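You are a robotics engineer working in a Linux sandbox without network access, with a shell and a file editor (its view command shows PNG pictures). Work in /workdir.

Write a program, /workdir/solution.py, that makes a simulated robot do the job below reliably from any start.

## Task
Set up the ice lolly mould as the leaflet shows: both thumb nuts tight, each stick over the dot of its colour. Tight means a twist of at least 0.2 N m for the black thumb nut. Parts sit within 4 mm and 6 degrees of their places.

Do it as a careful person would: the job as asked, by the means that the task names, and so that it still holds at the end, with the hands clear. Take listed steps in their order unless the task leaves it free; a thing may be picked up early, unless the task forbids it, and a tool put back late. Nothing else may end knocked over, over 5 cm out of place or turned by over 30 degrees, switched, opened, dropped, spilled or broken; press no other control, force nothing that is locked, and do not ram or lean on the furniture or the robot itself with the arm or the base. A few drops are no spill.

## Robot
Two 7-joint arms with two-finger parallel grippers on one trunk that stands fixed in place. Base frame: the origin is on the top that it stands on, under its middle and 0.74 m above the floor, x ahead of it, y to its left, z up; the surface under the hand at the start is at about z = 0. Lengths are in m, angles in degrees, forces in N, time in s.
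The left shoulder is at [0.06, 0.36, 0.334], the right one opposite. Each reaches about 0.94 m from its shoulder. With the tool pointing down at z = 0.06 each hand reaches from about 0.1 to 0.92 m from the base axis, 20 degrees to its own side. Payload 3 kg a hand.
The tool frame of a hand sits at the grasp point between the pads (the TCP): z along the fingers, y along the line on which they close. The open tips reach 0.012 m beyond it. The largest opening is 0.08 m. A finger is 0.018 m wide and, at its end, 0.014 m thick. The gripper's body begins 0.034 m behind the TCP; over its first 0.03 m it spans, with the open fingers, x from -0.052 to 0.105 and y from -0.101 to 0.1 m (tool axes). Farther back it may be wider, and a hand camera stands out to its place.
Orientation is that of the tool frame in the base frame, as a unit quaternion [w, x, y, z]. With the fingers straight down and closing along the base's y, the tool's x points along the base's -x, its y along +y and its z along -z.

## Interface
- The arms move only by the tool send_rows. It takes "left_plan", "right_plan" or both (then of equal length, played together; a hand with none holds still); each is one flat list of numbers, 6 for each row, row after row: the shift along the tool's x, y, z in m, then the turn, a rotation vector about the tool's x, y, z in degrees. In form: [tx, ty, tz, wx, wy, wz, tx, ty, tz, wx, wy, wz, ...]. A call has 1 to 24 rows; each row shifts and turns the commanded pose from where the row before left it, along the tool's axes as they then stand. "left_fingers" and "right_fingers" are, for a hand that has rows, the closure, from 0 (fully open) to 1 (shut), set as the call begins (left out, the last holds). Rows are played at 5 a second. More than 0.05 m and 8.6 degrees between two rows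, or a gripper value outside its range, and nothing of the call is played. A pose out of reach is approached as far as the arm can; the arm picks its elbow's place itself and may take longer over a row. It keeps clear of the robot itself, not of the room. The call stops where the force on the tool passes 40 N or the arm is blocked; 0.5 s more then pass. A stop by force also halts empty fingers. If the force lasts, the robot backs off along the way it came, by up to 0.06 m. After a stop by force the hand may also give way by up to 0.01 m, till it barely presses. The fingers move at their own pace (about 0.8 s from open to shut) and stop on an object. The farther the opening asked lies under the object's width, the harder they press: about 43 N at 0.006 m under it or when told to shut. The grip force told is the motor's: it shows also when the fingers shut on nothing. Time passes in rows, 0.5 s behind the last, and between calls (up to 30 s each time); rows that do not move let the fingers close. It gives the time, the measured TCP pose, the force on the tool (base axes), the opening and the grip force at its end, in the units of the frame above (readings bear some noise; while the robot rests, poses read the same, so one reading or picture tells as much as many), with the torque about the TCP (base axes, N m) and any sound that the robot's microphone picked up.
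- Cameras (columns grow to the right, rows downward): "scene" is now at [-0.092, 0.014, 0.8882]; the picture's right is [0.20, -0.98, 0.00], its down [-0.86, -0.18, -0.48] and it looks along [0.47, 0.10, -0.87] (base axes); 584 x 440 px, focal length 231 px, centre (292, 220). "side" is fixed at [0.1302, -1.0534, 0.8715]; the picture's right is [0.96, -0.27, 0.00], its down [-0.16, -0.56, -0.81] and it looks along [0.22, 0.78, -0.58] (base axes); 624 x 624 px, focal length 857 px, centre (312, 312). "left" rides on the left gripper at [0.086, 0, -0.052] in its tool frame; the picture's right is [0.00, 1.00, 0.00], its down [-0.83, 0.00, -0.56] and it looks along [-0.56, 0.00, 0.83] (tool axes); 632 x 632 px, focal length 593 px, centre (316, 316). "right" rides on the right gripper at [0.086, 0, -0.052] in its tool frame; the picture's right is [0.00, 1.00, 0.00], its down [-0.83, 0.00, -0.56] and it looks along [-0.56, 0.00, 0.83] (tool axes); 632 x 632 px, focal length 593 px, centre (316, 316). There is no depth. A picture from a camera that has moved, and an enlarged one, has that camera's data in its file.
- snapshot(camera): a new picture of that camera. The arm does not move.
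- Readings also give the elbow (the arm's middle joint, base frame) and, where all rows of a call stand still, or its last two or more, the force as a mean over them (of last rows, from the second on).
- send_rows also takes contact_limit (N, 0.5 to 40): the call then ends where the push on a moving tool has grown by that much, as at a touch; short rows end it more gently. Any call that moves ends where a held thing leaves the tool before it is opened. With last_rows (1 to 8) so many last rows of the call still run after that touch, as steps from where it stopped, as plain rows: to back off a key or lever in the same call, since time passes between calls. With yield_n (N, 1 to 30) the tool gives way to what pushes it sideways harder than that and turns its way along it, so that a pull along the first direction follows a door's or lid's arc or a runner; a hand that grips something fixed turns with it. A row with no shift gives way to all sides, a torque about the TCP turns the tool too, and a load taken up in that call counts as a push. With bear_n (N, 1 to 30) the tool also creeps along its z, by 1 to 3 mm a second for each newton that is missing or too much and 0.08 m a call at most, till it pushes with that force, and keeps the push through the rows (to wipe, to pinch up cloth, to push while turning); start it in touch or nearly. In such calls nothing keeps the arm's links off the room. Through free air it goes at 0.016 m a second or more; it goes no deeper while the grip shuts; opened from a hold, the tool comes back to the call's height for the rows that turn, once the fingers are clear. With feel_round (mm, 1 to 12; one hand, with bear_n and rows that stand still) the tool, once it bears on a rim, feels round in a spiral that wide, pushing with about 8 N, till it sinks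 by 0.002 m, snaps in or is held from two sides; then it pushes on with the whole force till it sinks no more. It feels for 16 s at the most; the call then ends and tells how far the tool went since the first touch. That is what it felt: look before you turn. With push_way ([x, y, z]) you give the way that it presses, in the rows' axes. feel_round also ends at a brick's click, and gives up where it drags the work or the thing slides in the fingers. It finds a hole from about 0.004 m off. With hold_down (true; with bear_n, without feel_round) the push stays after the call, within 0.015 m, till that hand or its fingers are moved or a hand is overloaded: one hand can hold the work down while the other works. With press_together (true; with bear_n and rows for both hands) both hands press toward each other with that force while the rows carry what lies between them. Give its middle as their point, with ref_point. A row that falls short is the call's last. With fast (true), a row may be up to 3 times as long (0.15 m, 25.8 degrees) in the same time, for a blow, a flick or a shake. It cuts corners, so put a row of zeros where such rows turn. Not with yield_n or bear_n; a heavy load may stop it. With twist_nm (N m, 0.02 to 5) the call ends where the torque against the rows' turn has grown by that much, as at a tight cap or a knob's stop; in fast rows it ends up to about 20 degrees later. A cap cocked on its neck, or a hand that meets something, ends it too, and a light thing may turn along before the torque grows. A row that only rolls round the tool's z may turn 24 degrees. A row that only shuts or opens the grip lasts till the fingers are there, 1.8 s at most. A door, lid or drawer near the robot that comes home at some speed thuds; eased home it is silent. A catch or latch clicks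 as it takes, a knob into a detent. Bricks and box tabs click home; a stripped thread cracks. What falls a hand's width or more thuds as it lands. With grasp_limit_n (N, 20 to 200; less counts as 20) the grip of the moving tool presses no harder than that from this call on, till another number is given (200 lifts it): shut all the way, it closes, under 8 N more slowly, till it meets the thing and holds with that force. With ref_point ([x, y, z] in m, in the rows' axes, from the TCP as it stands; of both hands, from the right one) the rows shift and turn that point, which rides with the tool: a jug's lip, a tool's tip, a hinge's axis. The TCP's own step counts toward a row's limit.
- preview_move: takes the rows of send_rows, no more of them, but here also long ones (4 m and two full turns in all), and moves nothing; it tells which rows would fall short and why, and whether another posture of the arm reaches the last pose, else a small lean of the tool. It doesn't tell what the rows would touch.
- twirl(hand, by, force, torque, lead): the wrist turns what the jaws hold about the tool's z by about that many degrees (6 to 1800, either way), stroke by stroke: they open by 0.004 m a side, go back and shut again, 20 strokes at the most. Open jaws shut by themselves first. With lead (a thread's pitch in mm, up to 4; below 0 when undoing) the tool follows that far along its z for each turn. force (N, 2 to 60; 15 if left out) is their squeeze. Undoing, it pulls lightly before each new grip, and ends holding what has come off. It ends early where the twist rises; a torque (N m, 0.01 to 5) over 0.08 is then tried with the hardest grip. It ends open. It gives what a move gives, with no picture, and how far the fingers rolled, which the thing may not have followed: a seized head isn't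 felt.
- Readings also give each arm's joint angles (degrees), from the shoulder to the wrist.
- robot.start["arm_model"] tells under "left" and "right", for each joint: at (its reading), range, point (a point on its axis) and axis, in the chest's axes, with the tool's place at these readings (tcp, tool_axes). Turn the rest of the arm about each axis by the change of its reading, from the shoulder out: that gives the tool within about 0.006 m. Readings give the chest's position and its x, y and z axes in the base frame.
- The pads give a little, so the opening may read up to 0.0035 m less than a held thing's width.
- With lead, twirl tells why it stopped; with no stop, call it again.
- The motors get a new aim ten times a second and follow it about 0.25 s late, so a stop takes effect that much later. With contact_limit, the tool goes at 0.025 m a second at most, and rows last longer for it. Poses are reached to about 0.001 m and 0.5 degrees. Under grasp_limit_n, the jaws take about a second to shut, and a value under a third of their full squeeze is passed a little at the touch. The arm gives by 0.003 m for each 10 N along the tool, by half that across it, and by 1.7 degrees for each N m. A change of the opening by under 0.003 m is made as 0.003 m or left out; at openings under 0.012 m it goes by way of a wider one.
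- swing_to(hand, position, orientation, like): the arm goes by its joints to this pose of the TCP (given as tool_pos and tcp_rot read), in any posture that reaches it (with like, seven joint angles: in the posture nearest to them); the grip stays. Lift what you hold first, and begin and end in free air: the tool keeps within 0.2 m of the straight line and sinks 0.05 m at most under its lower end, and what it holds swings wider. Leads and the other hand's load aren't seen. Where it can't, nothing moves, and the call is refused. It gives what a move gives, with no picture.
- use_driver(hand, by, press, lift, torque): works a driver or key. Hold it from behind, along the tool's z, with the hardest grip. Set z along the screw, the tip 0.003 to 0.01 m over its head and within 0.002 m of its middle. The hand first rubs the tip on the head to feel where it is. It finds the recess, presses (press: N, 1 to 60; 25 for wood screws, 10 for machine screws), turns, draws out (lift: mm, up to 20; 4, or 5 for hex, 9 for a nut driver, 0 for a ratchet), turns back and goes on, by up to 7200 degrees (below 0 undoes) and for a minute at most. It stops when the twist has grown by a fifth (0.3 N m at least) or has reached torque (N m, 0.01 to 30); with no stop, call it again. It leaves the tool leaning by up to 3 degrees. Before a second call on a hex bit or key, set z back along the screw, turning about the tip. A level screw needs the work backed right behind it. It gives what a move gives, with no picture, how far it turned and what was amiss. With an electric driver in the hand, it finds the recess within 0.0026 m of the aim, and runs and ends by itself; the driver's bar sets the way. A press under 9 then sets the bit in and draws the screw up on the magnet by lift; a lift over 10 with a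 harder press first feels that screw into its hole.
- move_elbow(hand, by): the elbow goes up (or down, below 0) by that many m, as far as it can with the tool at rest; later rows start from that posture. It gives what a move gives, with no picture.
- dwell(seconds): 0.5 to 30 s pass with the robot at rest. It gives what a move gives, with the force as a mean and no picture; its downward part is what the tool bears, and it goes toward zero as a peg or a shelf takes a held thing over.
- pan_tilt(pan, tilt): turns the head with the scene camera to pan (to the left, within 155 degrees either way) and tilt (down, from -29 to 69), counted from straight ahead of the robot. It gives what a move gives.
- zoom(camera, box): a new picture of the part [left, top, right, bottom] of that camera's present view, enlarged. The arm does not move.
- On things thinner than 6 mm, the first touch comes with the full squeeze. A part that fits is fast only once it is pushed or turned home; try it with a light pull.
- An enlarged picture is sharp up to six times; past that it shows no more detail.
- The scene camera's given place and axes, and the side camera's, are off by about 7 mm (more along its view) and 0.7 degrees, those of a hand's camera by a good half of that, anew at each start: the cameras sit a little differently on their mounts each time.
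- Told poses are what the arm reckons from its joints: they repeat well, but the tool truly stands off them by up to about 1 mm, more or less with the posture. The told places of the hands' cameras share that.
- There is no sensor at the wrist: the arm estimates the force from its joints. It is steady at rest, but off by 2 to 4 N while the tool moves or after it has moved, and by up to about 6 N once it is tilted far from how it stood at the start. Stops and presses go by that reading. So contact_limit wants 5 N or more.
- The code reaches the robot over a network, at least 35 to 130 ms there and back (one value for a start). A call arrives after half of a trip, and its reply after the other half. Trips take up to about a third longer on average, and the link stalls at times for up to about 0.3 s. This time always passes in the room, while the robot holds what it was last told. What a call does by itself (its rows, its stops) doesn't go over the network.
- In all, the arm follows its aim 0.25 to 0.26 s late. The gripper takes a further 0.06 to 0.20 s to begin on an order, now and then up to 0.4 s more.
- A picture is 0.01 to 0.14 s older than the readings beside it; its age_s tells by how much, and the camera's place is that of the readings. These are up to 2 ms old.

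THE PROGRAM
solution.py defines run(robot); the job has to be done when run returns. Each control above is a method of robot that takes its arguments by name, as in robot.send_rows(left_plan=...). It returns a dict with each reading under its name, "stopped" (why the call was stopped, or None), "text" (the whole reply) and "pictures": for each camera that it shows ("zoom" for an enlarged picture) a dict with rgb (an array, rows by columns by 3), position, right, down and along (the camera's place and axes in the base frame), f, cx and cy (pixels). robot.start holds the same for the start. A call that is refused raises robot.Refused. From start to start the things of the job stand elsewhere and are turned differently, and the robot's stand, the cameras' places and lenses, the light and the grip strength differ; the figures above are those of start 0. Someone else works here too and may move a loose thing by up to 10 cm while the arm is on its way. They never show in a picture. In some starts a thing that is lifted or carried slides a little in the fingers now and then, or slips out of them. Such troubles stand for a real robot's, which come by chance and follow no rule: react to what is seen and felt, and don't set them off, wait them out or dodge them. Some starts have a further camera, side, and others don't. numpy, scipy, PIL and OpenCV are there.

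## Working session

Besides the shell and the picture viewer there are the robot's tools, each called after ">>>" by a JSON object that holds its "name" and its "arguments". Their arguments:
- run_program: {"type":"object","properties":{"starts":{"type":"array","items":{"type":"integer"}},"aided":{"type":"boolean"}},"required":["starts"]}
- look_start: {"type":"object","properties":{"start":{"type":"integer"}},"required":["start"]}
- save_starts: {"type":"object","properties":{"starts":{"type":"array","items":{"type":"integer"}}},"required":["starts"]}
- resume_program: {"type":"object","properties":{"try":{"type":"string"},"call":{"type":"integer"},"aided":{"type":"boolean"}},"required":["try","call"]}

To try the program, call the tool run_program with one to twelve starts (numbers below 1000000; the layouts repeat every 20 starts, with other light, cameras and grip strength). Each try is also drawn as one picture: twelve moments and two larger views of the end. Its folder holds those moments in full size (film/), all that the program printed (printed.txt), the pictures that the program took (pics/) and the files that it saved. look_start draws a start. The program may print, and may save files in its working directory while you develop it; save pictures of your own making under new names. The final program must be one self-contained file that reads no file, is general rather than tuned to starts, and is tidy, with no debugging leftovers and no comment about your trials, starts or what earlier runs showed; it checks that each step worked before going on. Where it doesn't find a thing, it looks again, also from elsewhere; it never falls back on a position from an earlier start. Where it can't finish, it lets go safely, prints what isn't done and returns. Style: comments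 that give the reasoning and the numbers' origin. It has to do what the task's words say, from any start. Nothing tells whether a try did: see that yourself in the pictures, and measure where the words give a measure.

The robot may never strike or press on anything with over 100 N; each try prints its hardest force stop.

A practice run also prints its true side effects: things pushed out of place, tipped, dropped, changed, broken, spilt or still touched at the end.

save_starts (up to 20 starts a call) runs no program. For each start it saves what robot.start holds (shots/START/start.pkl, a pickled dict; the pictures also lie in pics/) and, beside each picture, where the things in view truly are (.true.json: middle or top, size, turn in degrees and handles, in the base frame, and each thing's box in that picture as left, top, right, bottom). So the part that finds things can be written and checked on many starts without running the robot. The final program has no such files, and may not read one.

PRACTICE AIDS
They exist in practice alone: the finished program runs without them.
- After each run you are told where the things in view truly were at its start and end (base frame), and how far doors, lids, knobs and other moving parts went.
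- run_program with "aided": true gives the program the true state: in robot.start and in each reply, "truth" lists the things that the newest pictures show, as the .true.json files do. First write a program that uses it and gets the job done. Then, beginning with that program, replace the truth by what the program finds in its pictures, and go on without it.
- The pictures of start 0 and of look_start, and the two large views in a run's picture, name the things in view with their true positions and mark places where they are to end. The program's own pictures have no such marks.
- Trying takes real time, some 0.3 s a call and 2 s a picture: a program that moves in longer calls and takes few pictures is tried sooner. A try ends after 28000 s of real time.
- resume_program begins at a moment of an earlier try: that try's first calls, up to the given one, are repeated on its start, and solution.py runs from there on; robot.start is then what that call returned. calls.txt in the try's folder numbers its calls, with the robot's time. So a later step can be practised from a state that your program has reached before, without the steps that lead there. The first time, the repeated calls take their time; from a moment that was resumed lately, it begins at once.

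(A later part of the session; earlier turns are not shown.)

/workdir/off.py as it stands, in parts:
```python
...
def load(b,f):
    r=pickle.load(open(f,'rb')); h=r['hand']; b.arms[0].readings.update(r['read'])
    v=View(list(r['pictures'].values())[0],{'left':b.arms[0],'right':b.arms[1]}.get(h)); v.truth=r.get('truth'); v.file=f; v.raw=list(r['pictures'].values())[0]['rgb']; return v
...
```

```bash
cd /workdir && cat src/p5_find.py dev.py off.py t2.py
```

```text
# ---------------------------------------------------------------- finding things

# How far a fit may move a thing from its guess: x, y, z, then the turns about them.
ON_ITS_FOOT = (0.01, 0.01, 0.001, 0.1, 0.1, 8)
UNCALIBRATED = (0.015, 0.015, 0.01, 0.5, 0.5, 8)
SURE = 0.7      # the share of its edges that must be seen to believe in a thing


def best_fit(shape, views, rest, slack, blockers=()):
    """The one pose of a big thing that any of the views shows best, or None."""
    found = []
    for view in views:
        for guess in scan(view, shape, rest, range(0, 180, 2), 1, blockers):
            where, score = fit(shape, guess, [view], slack, 5, blockers)
            shown = view.shows(view.project(apply(where, shape.skin))).mean()
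            if score > SURE and shown > 0.6:
                found.append((score * shown, where))
    return max(found, key=lambda entry: entry[0])[1] if found else None


def find_leaflet(view):
    """The leaflet is the one big patch of dense print, with plain wall and table around."""
    grey = view.key("dark")
    busy = [cv2.blur(np.tanh(np.abs(slope) / 4), (5, 5)) for slope in np.gradient(grey)]
    busy = np.minimum(*busy)        # print has edges both ways, a table's edge only one
    up, across = grid(np.linspace(-0.15, 1.15, 14), np.linspace(-0.25, 0.25, 26)).T
    points = np.stack([0.193 * up, across, 0.265 * up], 1)
    weight = np.where((np.abs(up - 0.5) < 0.5) & (np.abs(across) < 0.205), 1, -1)
    places = grid(np.arange(0.35, 0.7, 0.01), np.arange(-0.6, 0.6, 0.01), [0])
    found = []
    for yaw in range(-30, 31, 5):
        merit = pick(busy, view.project(places[:, None] + points @ turn(2, yaw).T))[..., 0] @ weight
        found.append((merit.max(), pose(*places[merit.argmax()], yaw)))
    guess = max(found, key=lambda entry: entry[0])[1]
    return fit(LEAFLET, guess, [view], (0.02, 0.02, 0, 0, 0, 3), 6)[0]


def brightness(view, where, points):
    """Grey values at points of a thing, in rising order (one NaN if none is seen)."""
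    grey = np.sort(view.colours(apply(where, points)).mean(1))
    return grey if len(grey) else np.array([np.nan])


def looks_right(shape, where, view):
    """Whether the colours at a fitted pose are those of the part, not just the edges."""
    if shape is CUP:        # the inside mirrors itself and is black, but for some streaks
        inside = brightness(view, where, grid(np.linspace(-0.008, 0.008, 5),
                                              np.linspace(-0.018, 0.018, 9), [0]))
        around = brightness(view, where, along(ring(0.02, 0.031, 0.015, 0), 0.005)[0])
        return len(inside) > 25 and np.percentile(inside, 30) < 0.4 * np.percentile(around, 70)
    if shape is NUT:
        face = brightness(view, where, ring(0.009, 0.009, 0.009, 0))
        around = brightness(view, where, ring(0.024, 0.024, 0.024, -0.008))
        return len(face) > 12 and np.percentile(face, 85) < 0.65 * np.median(around)
    if shape is BAR:        # a much purer blue than the cup holder's
        rgb = view.colours(apply(where, grid(np.linspace(-0.13, 0.13, 27), (-0.01, 0.01), [0])))
        return len(rgb) > 8 and np.median((rgb[:, 2] - rgb[:, 0]) / (rgb[:, 2] + 1)) > 0.4
    return view.share(apply(where, grid([0], [0], np.linspace(-0.04, -0.005, 8))), shape.key) > 0.6


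class Scout(Bench):
    """Finds the things on the bench."""

    def blockers(self, but=()):
        """The solids that may hide something or be taken for it."""
        return [solid for thing in self.things if thing not in but
                and thing.shape not in (TRAY, HOLDER) for solid in thing.solids()]

    def overhead(self, arm, x, height):
        """Three pictures straight down on the arm's half of the bench, from outside in."""
        # At 0.62 m a picture spans 0.66 m, so every spot is in two of them.
        return [arm.look() for y in (0.62, 0.37, 0.12)
                if self.go(arm, facing((x, y * arm.out, 0), 0, LEAN, height))]

    def view_of(self, arm, point, yaw, distance, pitches=(0, 15, -15)):
        """A picture of a point from about this side, or None if the arm can't get there."""
        clutter, options = self.clutter(), []
        for off, pitch in itertools.product((0, -25, 25), pitches):
            cost, joints = self.reach(arm, [facing(point, yaw + off, pitch, distance)], OPEN, clutter)
            options.append((cost + abs(off) / 50 + abs(pitch - pitches[0]) / 15, joints))
        for cost, joints in sorted(options, key=lambda entry: entry[0])[:2]:
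            if np.isfinite(cost):
                try:
                    self.travel(arm, joints)
                    return arm.look()
                except Trouble:
                    continue
        return None

    def calibrate(self, arm, overhead):
        """Find how this hand's camera sits, from pictures of the frame all around.

        An error of the mount turns with the hand while the frame stays put, which
        tells the two apart.  Returns the pictures.
        """
        frame = self.frame
        middle = apply(frame.pose, (0, 0, DECK_Z))
        sides = sorted((heading(frame.pose) + k * 90 + 45 * arm.out + 180) % 360 - 180 - 45 * arm.out
                       for k in range(4))
        views = [self.view_of(arm, middle, yaw, 0.29) for yaw in sides]    # all of it in view
        views = [view for view in views if view]
        for _ in range(2):
            start = arm.mount

            def place(x):
                arm.mount = start @ nudge(x[3:])
                return frame.pose @ pose(x[0], x[1], 0, x[2])

            # The mounts are off by some 4 mm and 0.4 degrees, more along the view.
            frame.pose, score = settle(FRAME, views + overhead, place,
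                                       (0.01, 0.01, 2, 0.004, 0.004, 0.008, 0.5, 0.5, 0.5), 25)
        if score < 0.5 or len(views) < 2:
            arm.mount = MOUNT
            raise Trouble(f"the {arm.side} camera could not be calibrated on the frame")
        return views

    def read_dots(self, views):
        """The dots' colours in the order of PLACES; they are on one long side only."""
        for view, side in itertools.product(views, (-1, 1)):
            if side * apply(inv(self.frame.pose), view.camera[:3, 3])[1] < 0.08:
                continue
            patch = grid((-0.003, 0, 0.003), [side * DOT_Y], DOT_Z + np.array([-0.002, 0, 0.002]))
            shares = np.array([[view.share(apply(self.frame.pose, patch + (x, 0, 0)), colour)
                                for colour in COLOURS] for x in PLACES])
            self.votes += np.where(shares > 0.5, shares, 0)

    def table_ends(self, views):
        """How far the table goes to the right and left, by its colour."""
        ends = []
        for arm in self.arms[::-1]:
            own = [view for view in views if view.arm is arm]
            xs = np.arange(0.08, 0.68, 0.01)
            rgb = np.vstack([view.colours(grid(xs, np.arange(-0.4, 0.4, 0.01), [0])) for view in own])
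            warmth = (rgb[:, 0] - rgb[:, 2]) / (rgb.sum(1) + 1)
            table = np.median(rgb[warmth > np.median(warmth)], 0)   # all else is grey or blue
            for y in np.arange(0.4, BENCH[1][1], 0.01) * arm.out:   # the arms' feet are on it
                rgb = np.vstack([view.colours(grid(xs, [y], [0])) for view in own])
                alike = (norm(unit(rgb) - unit(table), axis=1) < 0.04) & (rgb.sum(1) > 0.5 * table.sum())
                if alike.sum() <= 0.1 * len(rgb):
                    break
            ends.append(y)
        return ends

    def floor(self, point):
        """The height of the table, or of the board on it, under a point."""
        for board in self.all(TRAY, HOLDER):
            if (np.abs(apply(inv(board.pose), point)[:2]) < board.shape.corners.max(0)[:2]).all():
                return BOARD_Z
        return 0.0

    def spot(self, shape, views, around=None):
        """The poses of all loose parts of one shape that the views show, surest first."""
        blockers = self.blockers(but=self.loose())
        found = []
        for view in views:
            for guess, slack in self.guesses(shape, view, blockers, around):
                where, score = fit(shape, guess, [view], slack, 8)
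                if (score > SURE and looks_right(shape, where, view)
                        and self.ends[0] < where[1, 3] < self.ends[1]):
                    found.append((score, where))
        poses = []
        for _, where in sorted(found, key=lambda entry: -entry[0]):
            if all(apart(where, known)[0] > 0.022 for known in poses):
                poses.append(where)
        return poses

    def guesses(self, shape, view, blockers, around):
        """Rough poses of a part in a picture, each with the slack of its fit."""
        if shape in STICKS.values():
            for tray in self.all(TRAY):     # a stick leans in its slot by 3 degrees
                for x, y in TRAY_SLOTS:
                    yield tray.pose @ pose(x, y, 0.086), (0.005, 0.005, 0.0005, 3, 3, 3)
            return
        # On a board, a cup stands 16 mm deep in a pocket and the bar lies on 10 mm rests.
        extra = {CUP: -0.016, BAR: 0.01, NUT: 0}[shape]
        yaws = {CUP: range(0, 180, 10), BAR: range(0, 180, 2), NUT: [0]}[shape]
        usual = BOARD_Z + extra + shape.depth
        for guess in scan(view, shape, pose(z=usual), yaws, 1 if shape is BAR else 7, blockers, around):
            if not self.floor(guess[:3, 3]):
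                eye = view.camera[:3, 3]
                guess[:3, 3] = eye + (guess[:3, 3] - eye) * (shape.depth - eye[2]) / (usual - eye[2])
            yield guess, ON_ITS_FOOT

    def loose(self, *shapes):
        return [thing for thing in self.all(*shapes or COUNTS) if thing.seat is None]

    def take_stock(self, views):
        """Replace what is known of the loose parts by what these pictures show."""
        found = []
        for shape, count in COUNTS.items():
            seated = [thing for thing in self.all(shape) if thing.seat is not None]
            found += [Thing(shape, where) for where in self.spot(shape, views)[:count - len(seated)]]
        self.things = [thing for thing in self.things if thing not in self.loose()] + found

    def find_boards(self, views):
        """Locate the cup holder and the tray, which have the same outline."""
        self.things = [thing for thing in self.things if thing.shape not in (TRAY, HOLDER)]
        blockers = self.blockers(but=self.loose())
        where = best_fit(HOLDER, views, pose(z=BOARD_Z), ON_ITS_FOOT, blockers)
        if where is not None:
            self.things.append(Thing(HOLDER, where))
            blockers.append(apply(where, prism(0.14, 0.155, 0, -BOARD_Z, 0)))
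        where = best_fit(TRAY, views, pose(z=BOARD_Z), ON_ITS_FOOT, blockers)
        if where is not None:
            # Its slots are all toward one end: the end where the colours are.
            collars = np.array([(x, y, 0.046) for x, y in TRAY_SLOTS])
            self.things.append(Thing(TRAY, max(where, where @ pose(yaw=180), key=lambda T: sum(
                view.share(apply(T, collars), colour) for view in views for colour in COLOURS))))

    def survey(self):
        """Look the bench over, calibrate both hand cameras and read the dots."""
        for arm in self.arms:
            self.draw_back(arm)
        for arm in self.arms:
            self.travel(arm, arm.rest)
        scene = View(self.robot.snapshot(camera="scene")["pictures"]["scene"])
        self.things = [Thing(LEAFLET, find_leaflet(scene))]
        views = [view for arm in self.arms for view in self.overhead(arm, 0.35, 0.62)]
        where = best_fit(FRAME, views, pose(), UNCALIBRATED, self.blockers())
        if where is None:
            raise Trouble("the mould's frame was not found")
        self.frame = Thing(FRAME, level(where, 0))
        self.things.append(self.frame)
        self.votes = np.zeros((len(PLACES), len(COLOURS)))
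        for arm in self.arms[::-1]:
            self.read_dots(self.calibrate(arm, [view for view in views if view.arm is arm]))
        self.ends = self.table_ends(views)
        self.find_boards(views)
        self.take_stock(views)


"""dev harness: logging proxy round the robot"""
import pickle,time,numpy as np,builtins
class Proxy:
    def __init__(s,robot):
        s._r=robot; s.start=robot.start; s.Refused=robot.Refused; s._n=0; s._L=open('log.txt','w'); s._last=dict(robot.start); s._t=time.time()
        s._last.pop('pictures',None); s.truth=robot.start.get('truth'); s.tag=''
        pickle.dump(s._last,open('start.pkl','wb'))
    def log(s,*a): print(*a,file=s._L,flush=True)
    def __getattr__(s,name):
        f=getattr(s._r,name)
        def g(**kw):
            try: r=f(**kw)
            except s.Refused as e:
                s.log('   REFUSED',name,e); raise
            s._n+=1
            if r.get('truth'): s.truth=r['truth']
            if name in('snapshot','zoom'):
                pickle.dump(dict(pictures=r['pictures'],truth=r.get('truth'),read=s._last,hand=kw['camera']),open(f'snap{s._n:04d}_{s.tag}.pkl','wb'))
                s.log(f'  #{s._n} {name} {kw}')
            elif name=='preview_move':
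                if 'short' in r['text']: s.log(f'  #{s._n} preview',r['text'])
            else:
                s._last={k:v for k,v in r.items() if k not in('pictures','truth')}
                h=kw.get('hand') or ('left' if 'left_plan' in kw else 'right')
                ex=[l for l in r['text'].split('\n') if not l.startswith(('left_','right_','left joints','right joints','chest','head','time','stops so'))]
                k={a.split('_',1)[-1] if 'fing' in a else a:(round(b,3) if isinstance(b,float) else b) for a,b in kw.items() if not isinstance(b,list) and a!='hand'}
                s.log(f"  #{s._n} {r['time']} ({time.time()-s._t:.0f}) {name} {h[0]} {k or ''} p{r[h+'_tool_pos']} F{r[h+'_force']} g{r[h+'_finger_gap']}/{r[h+'_finger_force']} q{[round(a) for a in r[h+'_joint angles']]}",*(['!!']+ex if ex else []))
            return r
        return g
"""offline helpers"""
import pickle,glob,time,sys,re
from main import *
import main
np.set_printoptions(precision=3,suppress=True,linewidth=170)
def sub(f,a,b):
    s=open(f).read(); assert s.count(a)>=1,(f,a); open(f,'w').write(s.replace(a,b))
class FakeRobot:
    Refused=Exception
    def __init__(s,run): s.start=pickle.load(open(f'{run}/start.pkl','rb'))
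def load(b,f):
    r=pickle.load(open(f,'rb')); h=r['hand']; b.arms[0].readings.update(r['read'])
    v=View(list(r['pictures'].values())[0],{'left':b.arms[0],'right':b.arms[1]}.get(h)); v.truth=r.get('truth'); v.file=f; v.raw=list(r['pictures'].values())[0]['rgb']; return v
def views(b,run,tag): return [load(b,f) for f in sorted(glob.glob(f'{run}/snap*_{tag}.pkl'))]
def fmt(T): return '(%.1f %.1f %.1f y%.1f t%.1f)'%(*(T[:3,3]*1000),np.degrees(np.arctan2(T[1,0],T[0,0])),tilt(T))
def draw(v,items,scale=1,blockers=()):
    im=cv2.resize(v.raw,None,fx=scale,fy=scale,interpolation=cv2.INTER_CUBIC)
    for sh,T in items:
        p,w=v.edges(sh,T,blockers)
        for u in (v.project(apply(T,p))+0.5)*scale-0.5: cv2.circle(im,tuple(np.rint(u).astype(int).tolist()),0 if scale<2 else 1,(255,0,0),-1)
    return im[::-1,::-1].copy() if v.arm else im
def show(ims,cols=3,f='v/a.png'):
    h=max(i.shape[0] for i in ims); w=max(i.shape[1] for i in ims); M=np.zeros((h*((len(ims)+cols-1)//cols),w*cols,3),'u1')
    for k,i in enumerate(ims): M[k//cols*h:k//cols*h+i.shape[0],k%cols*w:k%cols*w+i.shape[1]]=i
    cv2.imwrite(f,M[...,::-1])
def terr(T,truth,name):
    d=[np.array(t['centre'][:2])-T[:2,3] for t in truth if t['name'].endswith(name)]
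    return round(1000*min(map(norm,d)),1) if d else None
from off import *
import json
if len(sys.argv)<2:
  for s in range(20):
    d=pickle.load(open(f'shots/{s}/start.pkl','rb')); print(s,fmt(find_leaflet(View(d['pictures']['scene']))),end=' ')
for run in sys.argv[1:] or ['runs/007_start17','runs/007_start4']:
    t=time.time()
    R=FakeRobot(run); b=Scout(R); V=views(b,run,'survey')[:6]; T=R.start.get('truth'); print('\n',run)
    b.things=[Thing(LEAFLET,find_leaflet(views(b,run,'scene')[0]))]
    b.frame=Thing(FRAME,level(best_fit(FRAME,V,pose(),UNCALIBRATED,b.blockers()),0)); b.things.append(b.frame); b.votes=np.zeros((6,3))
    print(fmt(b.frame.pose))
    for a in b.arms[::-1]:
        L=[v for v in views(b,run,'frame') if v.arm is a]+[None]*4; b.view_of=lambda *x:L.pop(0)
        W=b.calibrate(a,[v for v in V if v.arm is a]); b.read_dots(W); d=inv(MOUNT)@a.mount
        print(fmt(b.frame.pose),terr(b.frame.pose,T,'frame'),d[:3,3]*1000,rotvec(d),*[fmt(inv(b.frame.pose)@p)+'%.2f'%s for p,s in [fit(FRAME,b.frame.pose,[v],ON_ITS_FOOT) for v in W]])
    print(b.votes.argmax(1),b.votes.max(1))
    b.ends=b.table_ends(V); print(np.array(b.ends)); b.find_boards(V); b.take_stock(V)
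    for th in b.things: print(th.shape.name,fmt(th.pose),terr(th.pose@pose(z=-0.051 if 'stick' in th.shape.name else 0),T,th.shape.name.split()[-1]),end='; ')
    print(time.time()-t)
```

View /workdir/start0/pics/000_side.png

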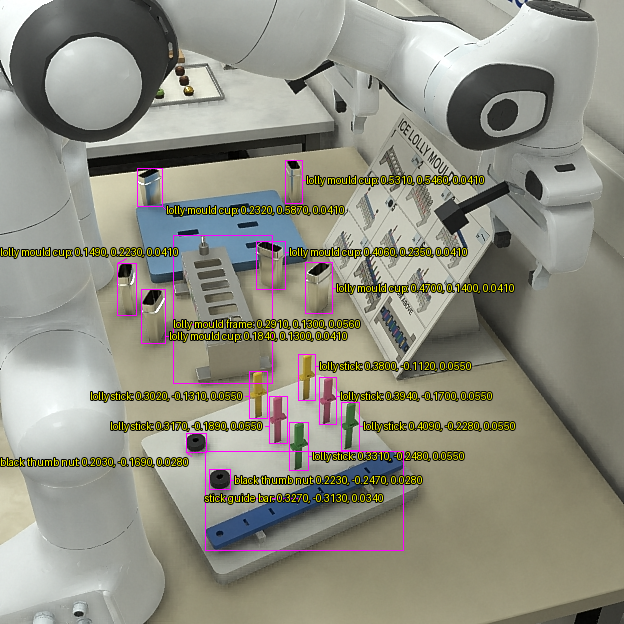

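```bash
cd /workdir && export OMP_NUM_THREADS=1 && cat lay.py && python3 lay.py | head -80; ls shots/0 shots/0/pics; python3 -c "
import json,glob
for f in glob.glob('shots/0/pics/*scene.true.json'):
    for t in json.load(open(f)): print(t)
" | cut -c1-260
```

```text
import json,pickle,glob
for s in range(20):
    d=pickle.load(open(f'shots/{s}/start.pkl','rb'))
    T=json.load(open(f'shots/{s}/pics/000_scene.true.json'))['things']
    print('==',s,len(T),list(d['pictures']),d['left_tool_pos'],d['right_tool_pos'],d['head pan, tilt'],d['chest position'],round(d['pictures']['left']['f']),round(d['pictures']['scene']['f']),d['pictures']['scene']['position'])
    for n in ['frame','cup','bar','nut']:
        print('  ',n,[(t['centre'][0],t['centre'][1],t['centre'][2],int(t['yaw'])) for t in T if t['name'].endswith(n)])
== 0 16 ['scene', 'right', 'left', 'side'] [0.5527, 0.2513, 0.3077] [0.5867, -0.2962, 0.3473] [11.6, 61.0] [-0.0, -0.0002, 0.3339] 593 231 [-0.092   0.014   0.8882]
   frame [(0.291, 0.13, 0.056, -90)]
   cup [(0.406, 0.235, 0.041, -138), (0.184, 0.13, 0.041, -27), (0.47, 0.14, 0.041, -50), (0.232, 0.587, 0.041, -52), (0.149, 0.223, 0.041, 168), (0.531, 0.546, 0.041, 179)]
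   bar [(0.327, -0.313, 0.034, 14)]
   nut [(0.203, -0.169, 0.028, -76), (0.223, -0.247, 0.028, -76)]
== 1 16 ['scene', 'right', 'left', 'side'] [0.5371, -0.08, 0.2932] [0.3271, -0.4429, 0.3467] [-14.0, 65.8] [-0.0002, 0.0001, 0.3338] 593 250 [-0.0988 -0.0152  0.8827]
   frame [(0.281, -0.211, 0.056, -88)]
   cup [(0.122, -0.101, 0.041, 158), (0.127, 0.231, 0.041, -61), (0.407, -0.252, 0.041, 86), (0.524, 0.299, 0.041, 100), (0.141, 0.056, 0.041, -129), (0.312, 0.335, 0.041, 28)]
   bar [(0.345, -0.618, 0.034, 12)]
   nut [(0.228, -0.468, 0.028, -78), (0.244, -0.547, 0.028, -78)]
== 2 16 ['scene', 'right', 'left', 'side'] [0.3906, 0.4403, 0.3851] [0.6339, 0.0134, 0.3041] [23.8, 64.3] [-0.0001, -0.0001, 0.3339] 593 303 [-0.1004  0.0264  0.8844]
   frame [(0.315, 0.151, 0.056, 5)]
   cup [(0.475, 0.329, 0.041, 24), (0.285, 0.53, 0.045, -90), (0.286, 0.317, 0.041, -90), (0.339, 0.727, 0.041, -13), (0.485, 0.726, 0.041, 163), (0.513, 0.503, 0.041, 158)]
   bar [(0.274, -0.211, 0.034, -15)]
   nut [(0.236, -0.025, 0.028, -105), (0.215, -0.102, 0.028, -105)]
== 3 16 ['scene', 'right', 'left', 'side'] [0.5676, 0.2705, 0.3562] [0.5609, -0.2108, 0.2995] [4.7, 66.6] [0.0001, -0.0001, 0.334] 593 291 [-0.0983  0.0051  0.8818]
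   frame [(0.22, 0.016, 0.056, 16)]
   cup [(0.33, 0.531, 0.041, 74), (0.285, 0.33, 0.045, -90), (0.438, -0.046, 0.041, -154), (0.224, 0.158, 0.041, -101), (0.405, 0.33, 0.045, -90), (0.458, 0.023, 0.041, -110)]
   bar [(0.328, -0.361, 0.034, 6)]
   nut [(0.226, -0.201, 0.028, -84), (0.234, -0.28, 0.028, -84)]
== 4 16 ['scene', 'right', 'left', 'side'] [0.5561, -0.0594, 0.2972] [0.4668, -0.5104, 0.3248] [-12.7, 60.0] [-0.0, -0.0001, 0.334] 593 230 [-0.091  -0.0155  0.8894]
   frame [(0.254, -0.137, 0.056, -7)]
   cup [(0.435, 0.319, 0.041, -103), (0.175, 0.055, 0.041, -91), (0.103, -0.014, 0.041, -86), (0.333, 0.35, 0.041, -166), (0.405, 0.13, 0.045, -90), (0.459, -0.13, 0.041, -97)]
   bar [(0.286, -0.511, 0.034, -21)]
   nut [(0.266, -0.322, 0.028, -111), (0.238, -0.397, 0.028, -111)]
== 5 16 ['scene', 'right', 'left', 'side'] [0.4356, 0.4313, 0.3479] [0.4842, -0.0257, 0.3289] [21.3, 65.7] [0.0001, -0.0, 0.334] 593 225 [-0.1004  0.0233  0.8812]
   frame [(0.201, 0.149, 0.056, -172)]
   cup [(0.263, 0.37, 0.041, 160), (0.307, 0.528, 0.045, -90), (0.466, 0.212, 0.041, -124), (0.154, 0.486, 0.041, 105), (0.356, 0.332, 0.041, -120), (0.321, 0.687, 0.041, -168)]
   bar [(0.295, -0.21, 0.034, 1)]
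   nut [(0.207, -0.042, 0.028, -89), (0.208, -0.122, 0.028, -89)]
== 6 16 ['scene', 'right', 'left', 'side'] [0.4478, 0.5223, 0.324] [0.563, 0.1057, 0.3584] [26.6, 62.3] [0.0001, -0.0001, 0.334] 593 235 [-0.0994  0.0304  0.8867]
   frame [(0.35, 0.23, 0.056, -90)]
   cup [(0.528, 0.547, 0.041, -78), (0.398, 0.74, 0.041, -69), (0.18, 0.453, 0.041, 145), (0.153, 0.69, 0.041, -56), (0.222, 0.2, 0.041, 46), (0.477, 0.202, 0.041, -22)]
   bar [(0.291, -0.18, 0.034, -10)]
   nut [(0.236, 0.002, 0.028, -100), (0.222, -0.077, 0.028, -100)]
== 7 16 ['scene', 'right', 'left', 'side'] [0.6526, 0.0886, 0.2852] [0.4699, -0.3819, 0.2901] [6.2, 63.6] [0.0002, 0.0, 0.334] 593 290 [-0.0943  0.0072  0.8852]
   frame [(0.297, 0.0, 0.056, -93)]
   cup [(0.15, 0.147, 0.041, -176), (0.16, 0.046, 0.041, -25), (0.472, 0.004, 0.041, -3), (0.468, 0.522, 0.041, 36), (0.509, 0.289, 0.041, -169), (0.441, -0.072, 0.041, 7)]
   bar [(0.352, -0.391, 0.034, 1)]
   nut [(0.265, -0.222, 0.028, -89), (0.266, -0.302, 0.028, -89)]
== 8 16 ['scene', 'right', 'left', 'side'] [0.3717, 0.4275, 0.3006] [0.6217, 0.0324, 0.3355] [19.7, 64.5] [0.0001, 0.0001, 0.3342] 593 260 [-0.099   0.0218  0.8841]
   frame [(0.31, 0.203, 0.056, -91)]
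   cup [(0.285, 0.61, 0.045, -90), (0.353, 0.7, 0.041, -101), (0.436, 0.238, 0.041, 19), (0.439, 0.311, 0.041, 40), (0.405, 0.53, 0.045, -90), (0.405, 0.45, 0.045, -90)]
   bar [(0.304, -0.213, 0.034, -3)]
   nut [(0.228, -0.039, 0.028, -93), (0.224, -0.119, 0.028, -93)]
== 9 16 ['scene', 'right', 'left', 'side'] [0.5428, -0.0329, 0.2969] [0.4614, -0.516, 0.3854] [-5.7, 64.1] [0.0, -0.0001, 0.3339] 593 248 [-0.0947 -0.0066  0.884 ]
   frame [(0.268, -0.126, 0.056, -179)]
   cup [(0.168, 0.021, 0.041, -75), (0.398, -0.001, 0.041, 162), (0.182, 0.206, 0.041, 3), (0.537, 0.409, 0.041, -3), (0.272, 0.02, 0.041, 89), (0.469, -0.05, 0.041, -5)]
   bar [(0.293, -0.517, 0.034, -16)]
   nut [(0.259, -0.33, 0.028, -106), (0.236, -0.407, 0.028, -106)]
== 10 16 ['scene', 'right', 'left', 'side'] [0.5452, 0.415, 0.296] [0.5336, -0.1168, 0.2952] [13.2, 65.7] [-0.0001, 0.0, 0.334] 593 224 [-0.0985  0.0145  0.8828]
   frame [(0.234, 0.119, 0.056, -132)]
   cup [(0.322, 0.605, 0.041, 92), (0.285, 0.43, 0.045, -90), (0.44, 0.271, 0.041, -22), (0.418, 0.633, 0.041, 0), (0.431, 0.152, 0.041, 67), (0.447, 0.016, 0.041, 69)]
   bar [(0.364, -0.267, 0.034, 0)]
   nut [(0.278, -0.097, 0.028, -90), (0.279, -0.177, 0.028, -90)]
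== 11 16 ['scene', 'right', 'left', 'side'] [0.5295, 0.0109, 0.3121] [0.4653, -0.4393, 0.2891] [1.9, 63.8] [-0.0001, -0.0, 0.3339] 593 234 [-0.0943  0.0021  0.8849]
   frame [(0.262, -0.105, 0.056, -149)]
   cup [(0.094, 0.103, 0.041, 73), (0.146, 0.222, 0.041, -40), (0.377, 0.065, 0.041, 177), (0.548, 0.319, 0.041, 20), (0.237, 0.44, 0.041, -58), (0.382, 0.423, 0.041, 158)]
   bar [(0.335, -0.506, 0.034, 5)]
   nut [(0.236, -0.344, 0.028, -85), (0.243, -0.423, 0.028, -85)]
== 12 16 ['scene', 'right', 'left', 'side'] [0.4268, 0.5296, 0.3724] [0.4843, 0.034, 0.3272] [30.6, 66.5] [-0.0, 0.0, 0.3341] 593 260 [-0.1066  0.0316  0.8819]
   frame [(0.347, 0.206, 0.056, -90)]
   cup [(0.181, 0.43, 0.041, 171), (0.285, 0.53, 0.045, -90), (0.225, 0.198, 0.041, -171), (0.15, 0.696, 0.041, -93), (0.35, 0.734, 0.041, -82), (0.457, 0.085, 0.041, 139)]
   bar [(0.247, -0.206, 0.034, -8)]
   nut [(0.186, -0.026, 0.028, -98), (0.175, -0.105, 0.028, -98)]
== 13 16 ['scene', 'right', 'left', 'side'] [0.629, 0.1863, 0.3055] [0.5575, -0.3753, 0.3456] [6.6, 61.0] [0.0001, 0.0, 0.3339] 593 302 [-0.091   0.008   0.8882]
   frame [(0.352, -0.016, 0.056, -169)]
   cup [(0.302, 0.404, 0.045, -89), (0.159, 0.115, 0.041, -3), (0.191, 0.284, 0.041, -105), (0.342, 0.529, 0.041, -97), (0.583, 0.4, 0.041, 111), (0.223, 0.129, 0.041, 43)]
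   bar [(0.331, -0.398, 0.034, -10)]
   nut [(0.275, -0.216, 0.028, -100), (0.262, -0.295, 0.028, -100)]
== 14 16 ['scene', 'right', 'left', 'side'] [0.5565, 0.0618, 0.2907] [0.4919, -0.3811, 0.3478] [-7.3, 62.6] [-0.0, -0.0001, 0.3339] 593 229 [-0.0932 -0.0086  0.8864]
   frame [(0.342, -0.119, 0.056, 175)]
   cup [(0.28, 0.047, 0.041, -125), (0.381, 0.389, 0.041, 27), (0.205, -0.016, 0.041, 93), (0.405, 0.31, 0.045, -90), (0.236, 0.398, 0.041, 69), (0.442, 0.036, 0.041, 127)]
   bar [(0.295, -0.483, 0.034, -21)]
   nut [(0.277, -0.293, 0.028, -111), (0.248, -0.368, 0.028, -111)]
== 15 16 ['scene', 'right', 'left', 'side'] [0.5561, -0.0652, 0.3305] [0.4111, -0.5402, 0.374] [-15.6, 63.1] [-0.0001, -0.0, 0.334] 593 252 [-0.0957 -0.0179  0.8858]
   frame [(0.325, -0.175, 0.056, -90)]
   cup [(0.33, 0.312, 0.041, -59), (0.285, 0.13, 0.045, -90), (0.445, -0.175, 0.041, 59), (0.405, 0.21, 0.045, -90), (0.13, -0.077, 0.041, 9), (0.159, -0.218, 0.041, -81)]
   bar [(0.293, -0.608, 0.034, -19)]
   nut [(0.267, -0.42, 0.028, -109)]
shots/0:
pics
start.pkl

shots/0/pics:
000_left.json
000_left.png
000_left.true.json
000_right.json
000_right.png
000_right.true.json
000_scene.json
000_scene.png
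000_scene.true.json
000_side.json
000_side.png
000_side.true.json
time_s
thingsException ignored on flushing sys.stdout:
BrokenPipeError: [Errno 32] Broken pipe
```

```bash
cd /workdir && export OMP_NUM_THREADS=1 && python3 lay.py | tail -20 | grep -v ==; python3 -c "
import json,glob
for t in json.load(open('shots/0/pics/000_scene.true.json'))['things']: print(t)
" | cut -c1-330; ls runs; cat runs/003_start0/printed.txt | tail -5 | cut -c1-300
```

```text
   frame [(0.365, -0.234, 0.056, -87)]
   cup [(0.328, 0.297, 0.041, 128), (0.108, -0.102, 0.041, -159), (0.236, -0.124, 0.041, -8), (0.355, 0.16, 0.045, -90), (0.207, -0.193, 0.041, -82), (0.173, -0.116, 0.041, -10)]
   bar [(0.244, -0.659, 0.034, -10)]
   nut [(0.191, -0.477, 0.028, -100), (0.177, -0.555, 0.028, -100)]
   frame [(0.31, 0.219, 0.056, 0)]
   cup [(0.171, 0.469, 0.021, -179), (0.267, 0.718, 0.041, 66), (0.3, 0.485, 0.045, -90), (0.42, 0.645, 0.045, -90), (0.42, 0.565, 0.045, -90), (0.42, 0.485, 0.045, -90)]
   bar [(0.316, -0.157, 0.034, 23)]
   nut [(0.172, -0.033, 0.028, -67), (0.202, -0.107, 0.028, -67)]
   frame [(0.16, -0.134, 0.056, 3)]
   cup [(0.411, -0.007, 0.041, -44), (0.204, 0.024, 0.041, 3), (0.113, 0.238, 0.041, 6), (0.426, 0.407, 0.041, -178), (0.328, -0.029, 0.041, -77), (0.43, -0.146, 0.041, 112)]
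   bar [(0.337, -0.487, 0.034, 1)]
   nut [(0.249, -0.319, 0.028, -89), (0.25, -0.399, 0.028, -89)]
   frame [(0.272, 0.221, 0.056, -143)]
   cup [(0.494, 0.693, 0.041, -138), (0.235, 0.716, 0.041, 173), (0.172, 0.465, 0.041, -126), (0.412, 0.705, 0.041, 6), (0.405, 0.53, 0.045, -90), (0.472, 0.289, 0.041, 92)]
   bar [(0.339, -0.193, 0.034, 24)]
   nut [(0.192, -0.073, 0.028, -66), (0.225, -0.146, 0.028, -66)]
{'name': 'lolly mould frame', 'centre': [0.291, 0.13, 0.056], 'size': [0.28, 0.12, 0.111], 'yaw': -90.0, 'tilt': 0, 'foot_top_z': [0.0, 0.111], 'box': [245, 217, 319, 259]}
{'name': 'lolly mould cup', 'centre': [0.406, 0.235, 0.041], 'size': [0.029, 0.051, 0.082], 'yaw': -138.0, 'tilt': 0, 'foot_top_z': [0.0, 0.082], 'box': [258, 199, 271, 215]}
{'name': 'lolly stick', 'centre': [0.317, -0.189, 0.055], 'size': [0.011, 0.024, 0.102], 'yaw': -76.0, 'tilt': 3, 'foot_top_z': [0.004, 0.106], 'box': [360, 237, 369, 249]}
{'name': 'lolly mould cup', 'centre': [0.184, 0.13, 0.041], 'size': [0.029, 0.051, 0.082], 'yaw': -27.0, 'tilt': 0, 'foot_top_z': [0.0, 0.082], 'box': [269, 251, 283, 268]}
{'name': 'lolly stick', 'centre': [0.38, -0.112, 0.055], 'size': [0.011, 0.024, 0.102], 'yaw': -76.0, 'tilt': 3, 'foot_top_z': [0.004, 0.106], 'box': [342, 219, 349, 231]}
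{'name': 'lolly mould cup', 'centre': [0.47, 0.14, 0.041], 'size': [0.029, 0.051, 0.082], 'yaw': -50.0, 'tilt': 0, 'foot_top_z': [0.0, 0.082], 'box': [284, 190, 294, 208]}
{'name': 'lolly stick', 'centre': [0.331, -0.248, 0.055], 'size': [0.011, 0.024, 0.102], 'yaw': -76.0, 'tilt': 3, 'foot_top_z': [0.004, 0.106], 'box': [375, 236, 384, 248]}
{'name': 'lolly mould cup', 'centre': [0.232, 0.587, 0.041], 'size': [0.029, 0.051, 0.082], 'yaw': -52.0, 'tilt': 0, 'foot_top_z': [0.0, 0.082]}
{'name': 'lolly stick', 'centre': [0.394, -0.17, 0.055], 'size': [0.011, 0.024, 0.102], 'yaw': -76.0, 'tilt': 3, 'foot_top_z': [0.004, 0.106], 'box': [356, 218, 364, 231]}
{'name': 'lolly mould cup', 'centre': [0.149, 0.223, 0.041], 'size': [0.029, 0.051, 0.082], 'yaw': 168.0, 'tilt': 0, 'foot_top_z': [0.0, 0.082], 'box': [242, 256, 256, 271]}
{'name': 'lolly stick', 'centre': [0.409, -0.228, 0.055], 'size': [0.011, 0.024, 0.102], 'yaw': -76.0, 'tilt': 3, 'foot_top_z': [0.004, 0.106], 'box': [370, 218, 380, 230]}
{'name': 'lolly mould cup', 'centre': [0.531, 0.546, 0.041], 'size': [0.029, 0.051, 0.082], 'yaw': 179.0, 'tilt': 0, 'foot_top_z': [0.0, 0.082], 'box': [200, 166, 214, 181]}
{'name': 'lolly stick', 'centre': [0.302, -0.131, 0.055], 'size': [0.011, 0.024, 0.102], 'yaw': -76.0, 'tilt': 3, 'foot_top_z': [0.004, 0.106], 'box': [345, 237, 352, 249]}
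{'name': 'stick guide bar', 'centre': [0.327, -0.313, 0.034], 'size': [0.28, 0.03, 0.008], 'yaw': 14.0, 'tilt': 0, 'foot_top_z': [0.03, 0.038], 'box': [382, 218, 408, 285]}
{'name': 'black thumb nut', 'centre': [0.203, -0.169, 0.028], 'size': [0.027, 0.027, 0.015], 'yaw': -76.0, 'tilt': 0, 'foot_top_z': [0.02, 0.035], 'box': [351, 269, 358, 276]}
{'name': 'black thumb nut', 'centre': [0.223, -0.247, 0.028], 'size': [0.027, 0.027, 0.015], 'yaw': -76.0, 'tilt': 0, 'foot_top_z': [0.02, 0.035], 'box': [371, 268, 379, 276]}
002_start17
003_start0
004_start7
005_start7
006_start7
007_start17
007_start18
007_start4
chest axes: [[1.0, 0.0001, 0.0], [-0.0001, 1.0, 0.0], [0.0, 0.0, 1.0]]
head pan, tilt: [11.6, 61.0] ['stopped', 'text', 'time', 'left_tool_pos', 'left_tcp_rot', 'left_force', 'left_ft_torque', 'left_finger_gap', 'left_finger_force', 'left_joint angles', 'left_elbow', 'right_tool_pos', 'right_tcp_rot', 'right_force', 'right_ft_torque', 'right_finger_gap', 'right_finger_
4.73 times; it has an f, cx and cy of its own ['stopped', 'text', '4.73 times; it has an f, cx and cy of its own', 'truth', 'pictures'] {'position': array([-0.092 ,  0.014 ,  0.8882]), 'right': array([ 0.2018, -0.9794,  0.    ]), 'down': array([-0.8569, -0.1765, -0.4843]), 'along': array([ 0.4743,  
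taken ['stopped', 'text', 'taken', 'truth', 'pictures']
49.804237842559814
```

```bash
cd /workdir && export OMP_NUM_THREADS=1 && cat > t3.py <<'E'
from off import *
run='runs/006_start7'
print([f.split('/')[-1] for f in sorted(glob.glob(run+'/*.pkl'))])
print(glob.glob(run+'/pics/*.png')[:5])
E
python3 t3.py; cat mont.py; sed -n 1,30p m2.py
```

```text
['snap001_scene.pkl', 'snap002_survey.pkl', 'snap003_survey.pkl', 'snap004_survey.pkl', 'snap005_frame.pkl', 'snap006_frame.pkl', 'snap007_frame.pkl', 'snap008_frame.pkl', 'snap009_frame.pkl', 'snap010_frame.pkl', 'snap011_framec.pkl', 'snap012_framec.pkl', 'snap013_framec.pkl', 'snap014_framec.pkl', 'snap015_framec.pkl', 'snap016_framec.pkl', 'snap017_nut.pkl', 'snap018_nut.pkl', 'snap019_nut.pkl', 'snap020_cup.pkl', 'snap021_cup.pkl', 'snap022_survey.pkl', 'snap023_survey.pkl', 'snap024_survey.pkl', 'snap025_frame.pkl', 'snap026_frame.pkl', 'snap027_frame.pkl', 'snap028_frame.pkl', 'snap029_frame.pkl', 'snap030_frame.pkl', 'snap031_framec.pkl', 'snap032_framec.pkl', 'snap033_framec.pkl', 'snap034_framec.pkl', 'snap035_framec.pkl', 'snap036_framec.pkl', 'snap037_stick.pkl', 'snap038_stick.pkl', 'snap039_stick.pkl', 'snap040_stick.pkl', 'snap041_stick.pkl', 'snap042_bar.pkl', 'snap043_bar.pkl', 'snap044_tray.pkl', 'snap045_tray.pkl']
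['runs/006_start7/pics/151_right.png', 'runs/006_start7/pics/065_left.png', 'runs/006_start7/pics/158_right.png', 'runs/006_start7/pics/092_right.png', 'runs/006_start7/pics/044_left.png']
import sys,pickle,numpy as np
from PIL import Image
def load(f):
    if f.endswith('.pkl'):
        r=pickle.load(open(f,'rb')); return Image.fromarray(list(r['pictures'].values())[0]['rgb'])
    return Image.open(f).convert('RGB')
if __name__=='__main__':
    out,cols,rot,sc=sys.argv[1],int(sys.argv[2]),int(sys.argv[3]),float(sys.argv[4])
    ims=[load(f).rotate(rot) for f in sys.argv[5:]]
    ims=[i.resize((int(i.width*sc),int(i.height*sc)),Image.LANCZOS) for i in ims]
    w,h=max(i.width for i in ims),max(i.height for i in ims)
    M=Image.new('RGB',(w*cols,h*((len(ims)+cols-1)//cols)))
    for k,i in enumerate(ims): M.paste(i,((k%cols)*w,(k//cols)*h))
    M.save(out)
from meas import *
x=np.load('cal7_mix0.npy')
def G(n):
    v=V(glob.glob(f'runs/006_start7/snap{n:03d}*')[0],'mix'); v.m=x[9:17] if v.h=='left' else x[17:25]; return v
def R(n,Rm,o,x0,x1,y0,y1,res,g=10):
    v=G(n); im=v.rect(v.m,(Rm,np.array(o)),x0,x1,y0,y1,res).copy()
    for a in range(int(np.ceil(x0/g))*g,int(x1),g):
        u=int(round((a-x0)/res)); im[::6,u]=[255,0,0]; cv2.putText(im,str(a),(u,10),0,0.35,(255,0,0))
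    for a in range(int(np.ceil(y0/g+0.01))*g,int(y1),g):
        u=int(round((y1-a)/res)); im[u,::6]=[255,0,0]; cv2.putText(im,str(a),(0,u),0,0.35,(255,0,0))
    return im
def EL(yaw): return Rz(yaw)@np.array([[1,0,0],[0,0,1],[0,-1,0.]]).T
def show(rows,f='v/a.png'):
    W=max(sum(i.shape[1] for i in r) for r in rows); H=sum(max(i.shape[0] for i in r) for r in rows); M=np.zeros((H,W,3),'u1'); y=0
    for r in rows:
        u=0
        for i in r: M[y:y+i.shape[0],u:u+i.shape[1]]=i; u+=i.shape[1]
        y+=max(i.shape[0] for i in r)
    cv2.imwrite(f,M[...,::-1])
if __name__=='__main__':
    for n in range(37,46): v=G(n); print(n,v.p,v.R[:,2])
    F=[0.2968,0.0001,0]
    show([[R(43,Rz(1),[0.352,-0.391,0.038],-30,145,-20,20,0.15),R(17,Rz(0),[0.265,-0.222,0.035],-20,20,-20,20,0.15,5),R(20,Rz(-54),[0.468,0.522,0.082],-30,30,-20,20,0.15,5)],
      [R(44,Rz(-89),[0.352,-0.391,0.02],-230,50,-160,160,0.45,20),R(37,EL(1),[0.371,-0.3315,0],-20,20,10,115,0.15,5),R(39,EL(91),[0.458,-0.267,0],-20,20,0,115,0.16,5),R(20,EL(-54),np.array([0.468,0.522,0])-Rz(36)@[0.012,0,0],-32,32,-5,100,0.15,5),R(14,EL(-93.35),F,105,150,50,125,0.15,5)],
      [R(9,EL(-93.35),np.array(F)+Rz(-93.35)@[0,-0.04,0],-145,145,30,85,0.2)]])
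```

```bash
cd /workdir && export OMP_NUM_THREADS=1 && python3 mont.py v/a.png 3 180 0.8 runs/006_start7/snap0{37,38,39,40,41,17}*.pkl
```

```text
(no output)
```

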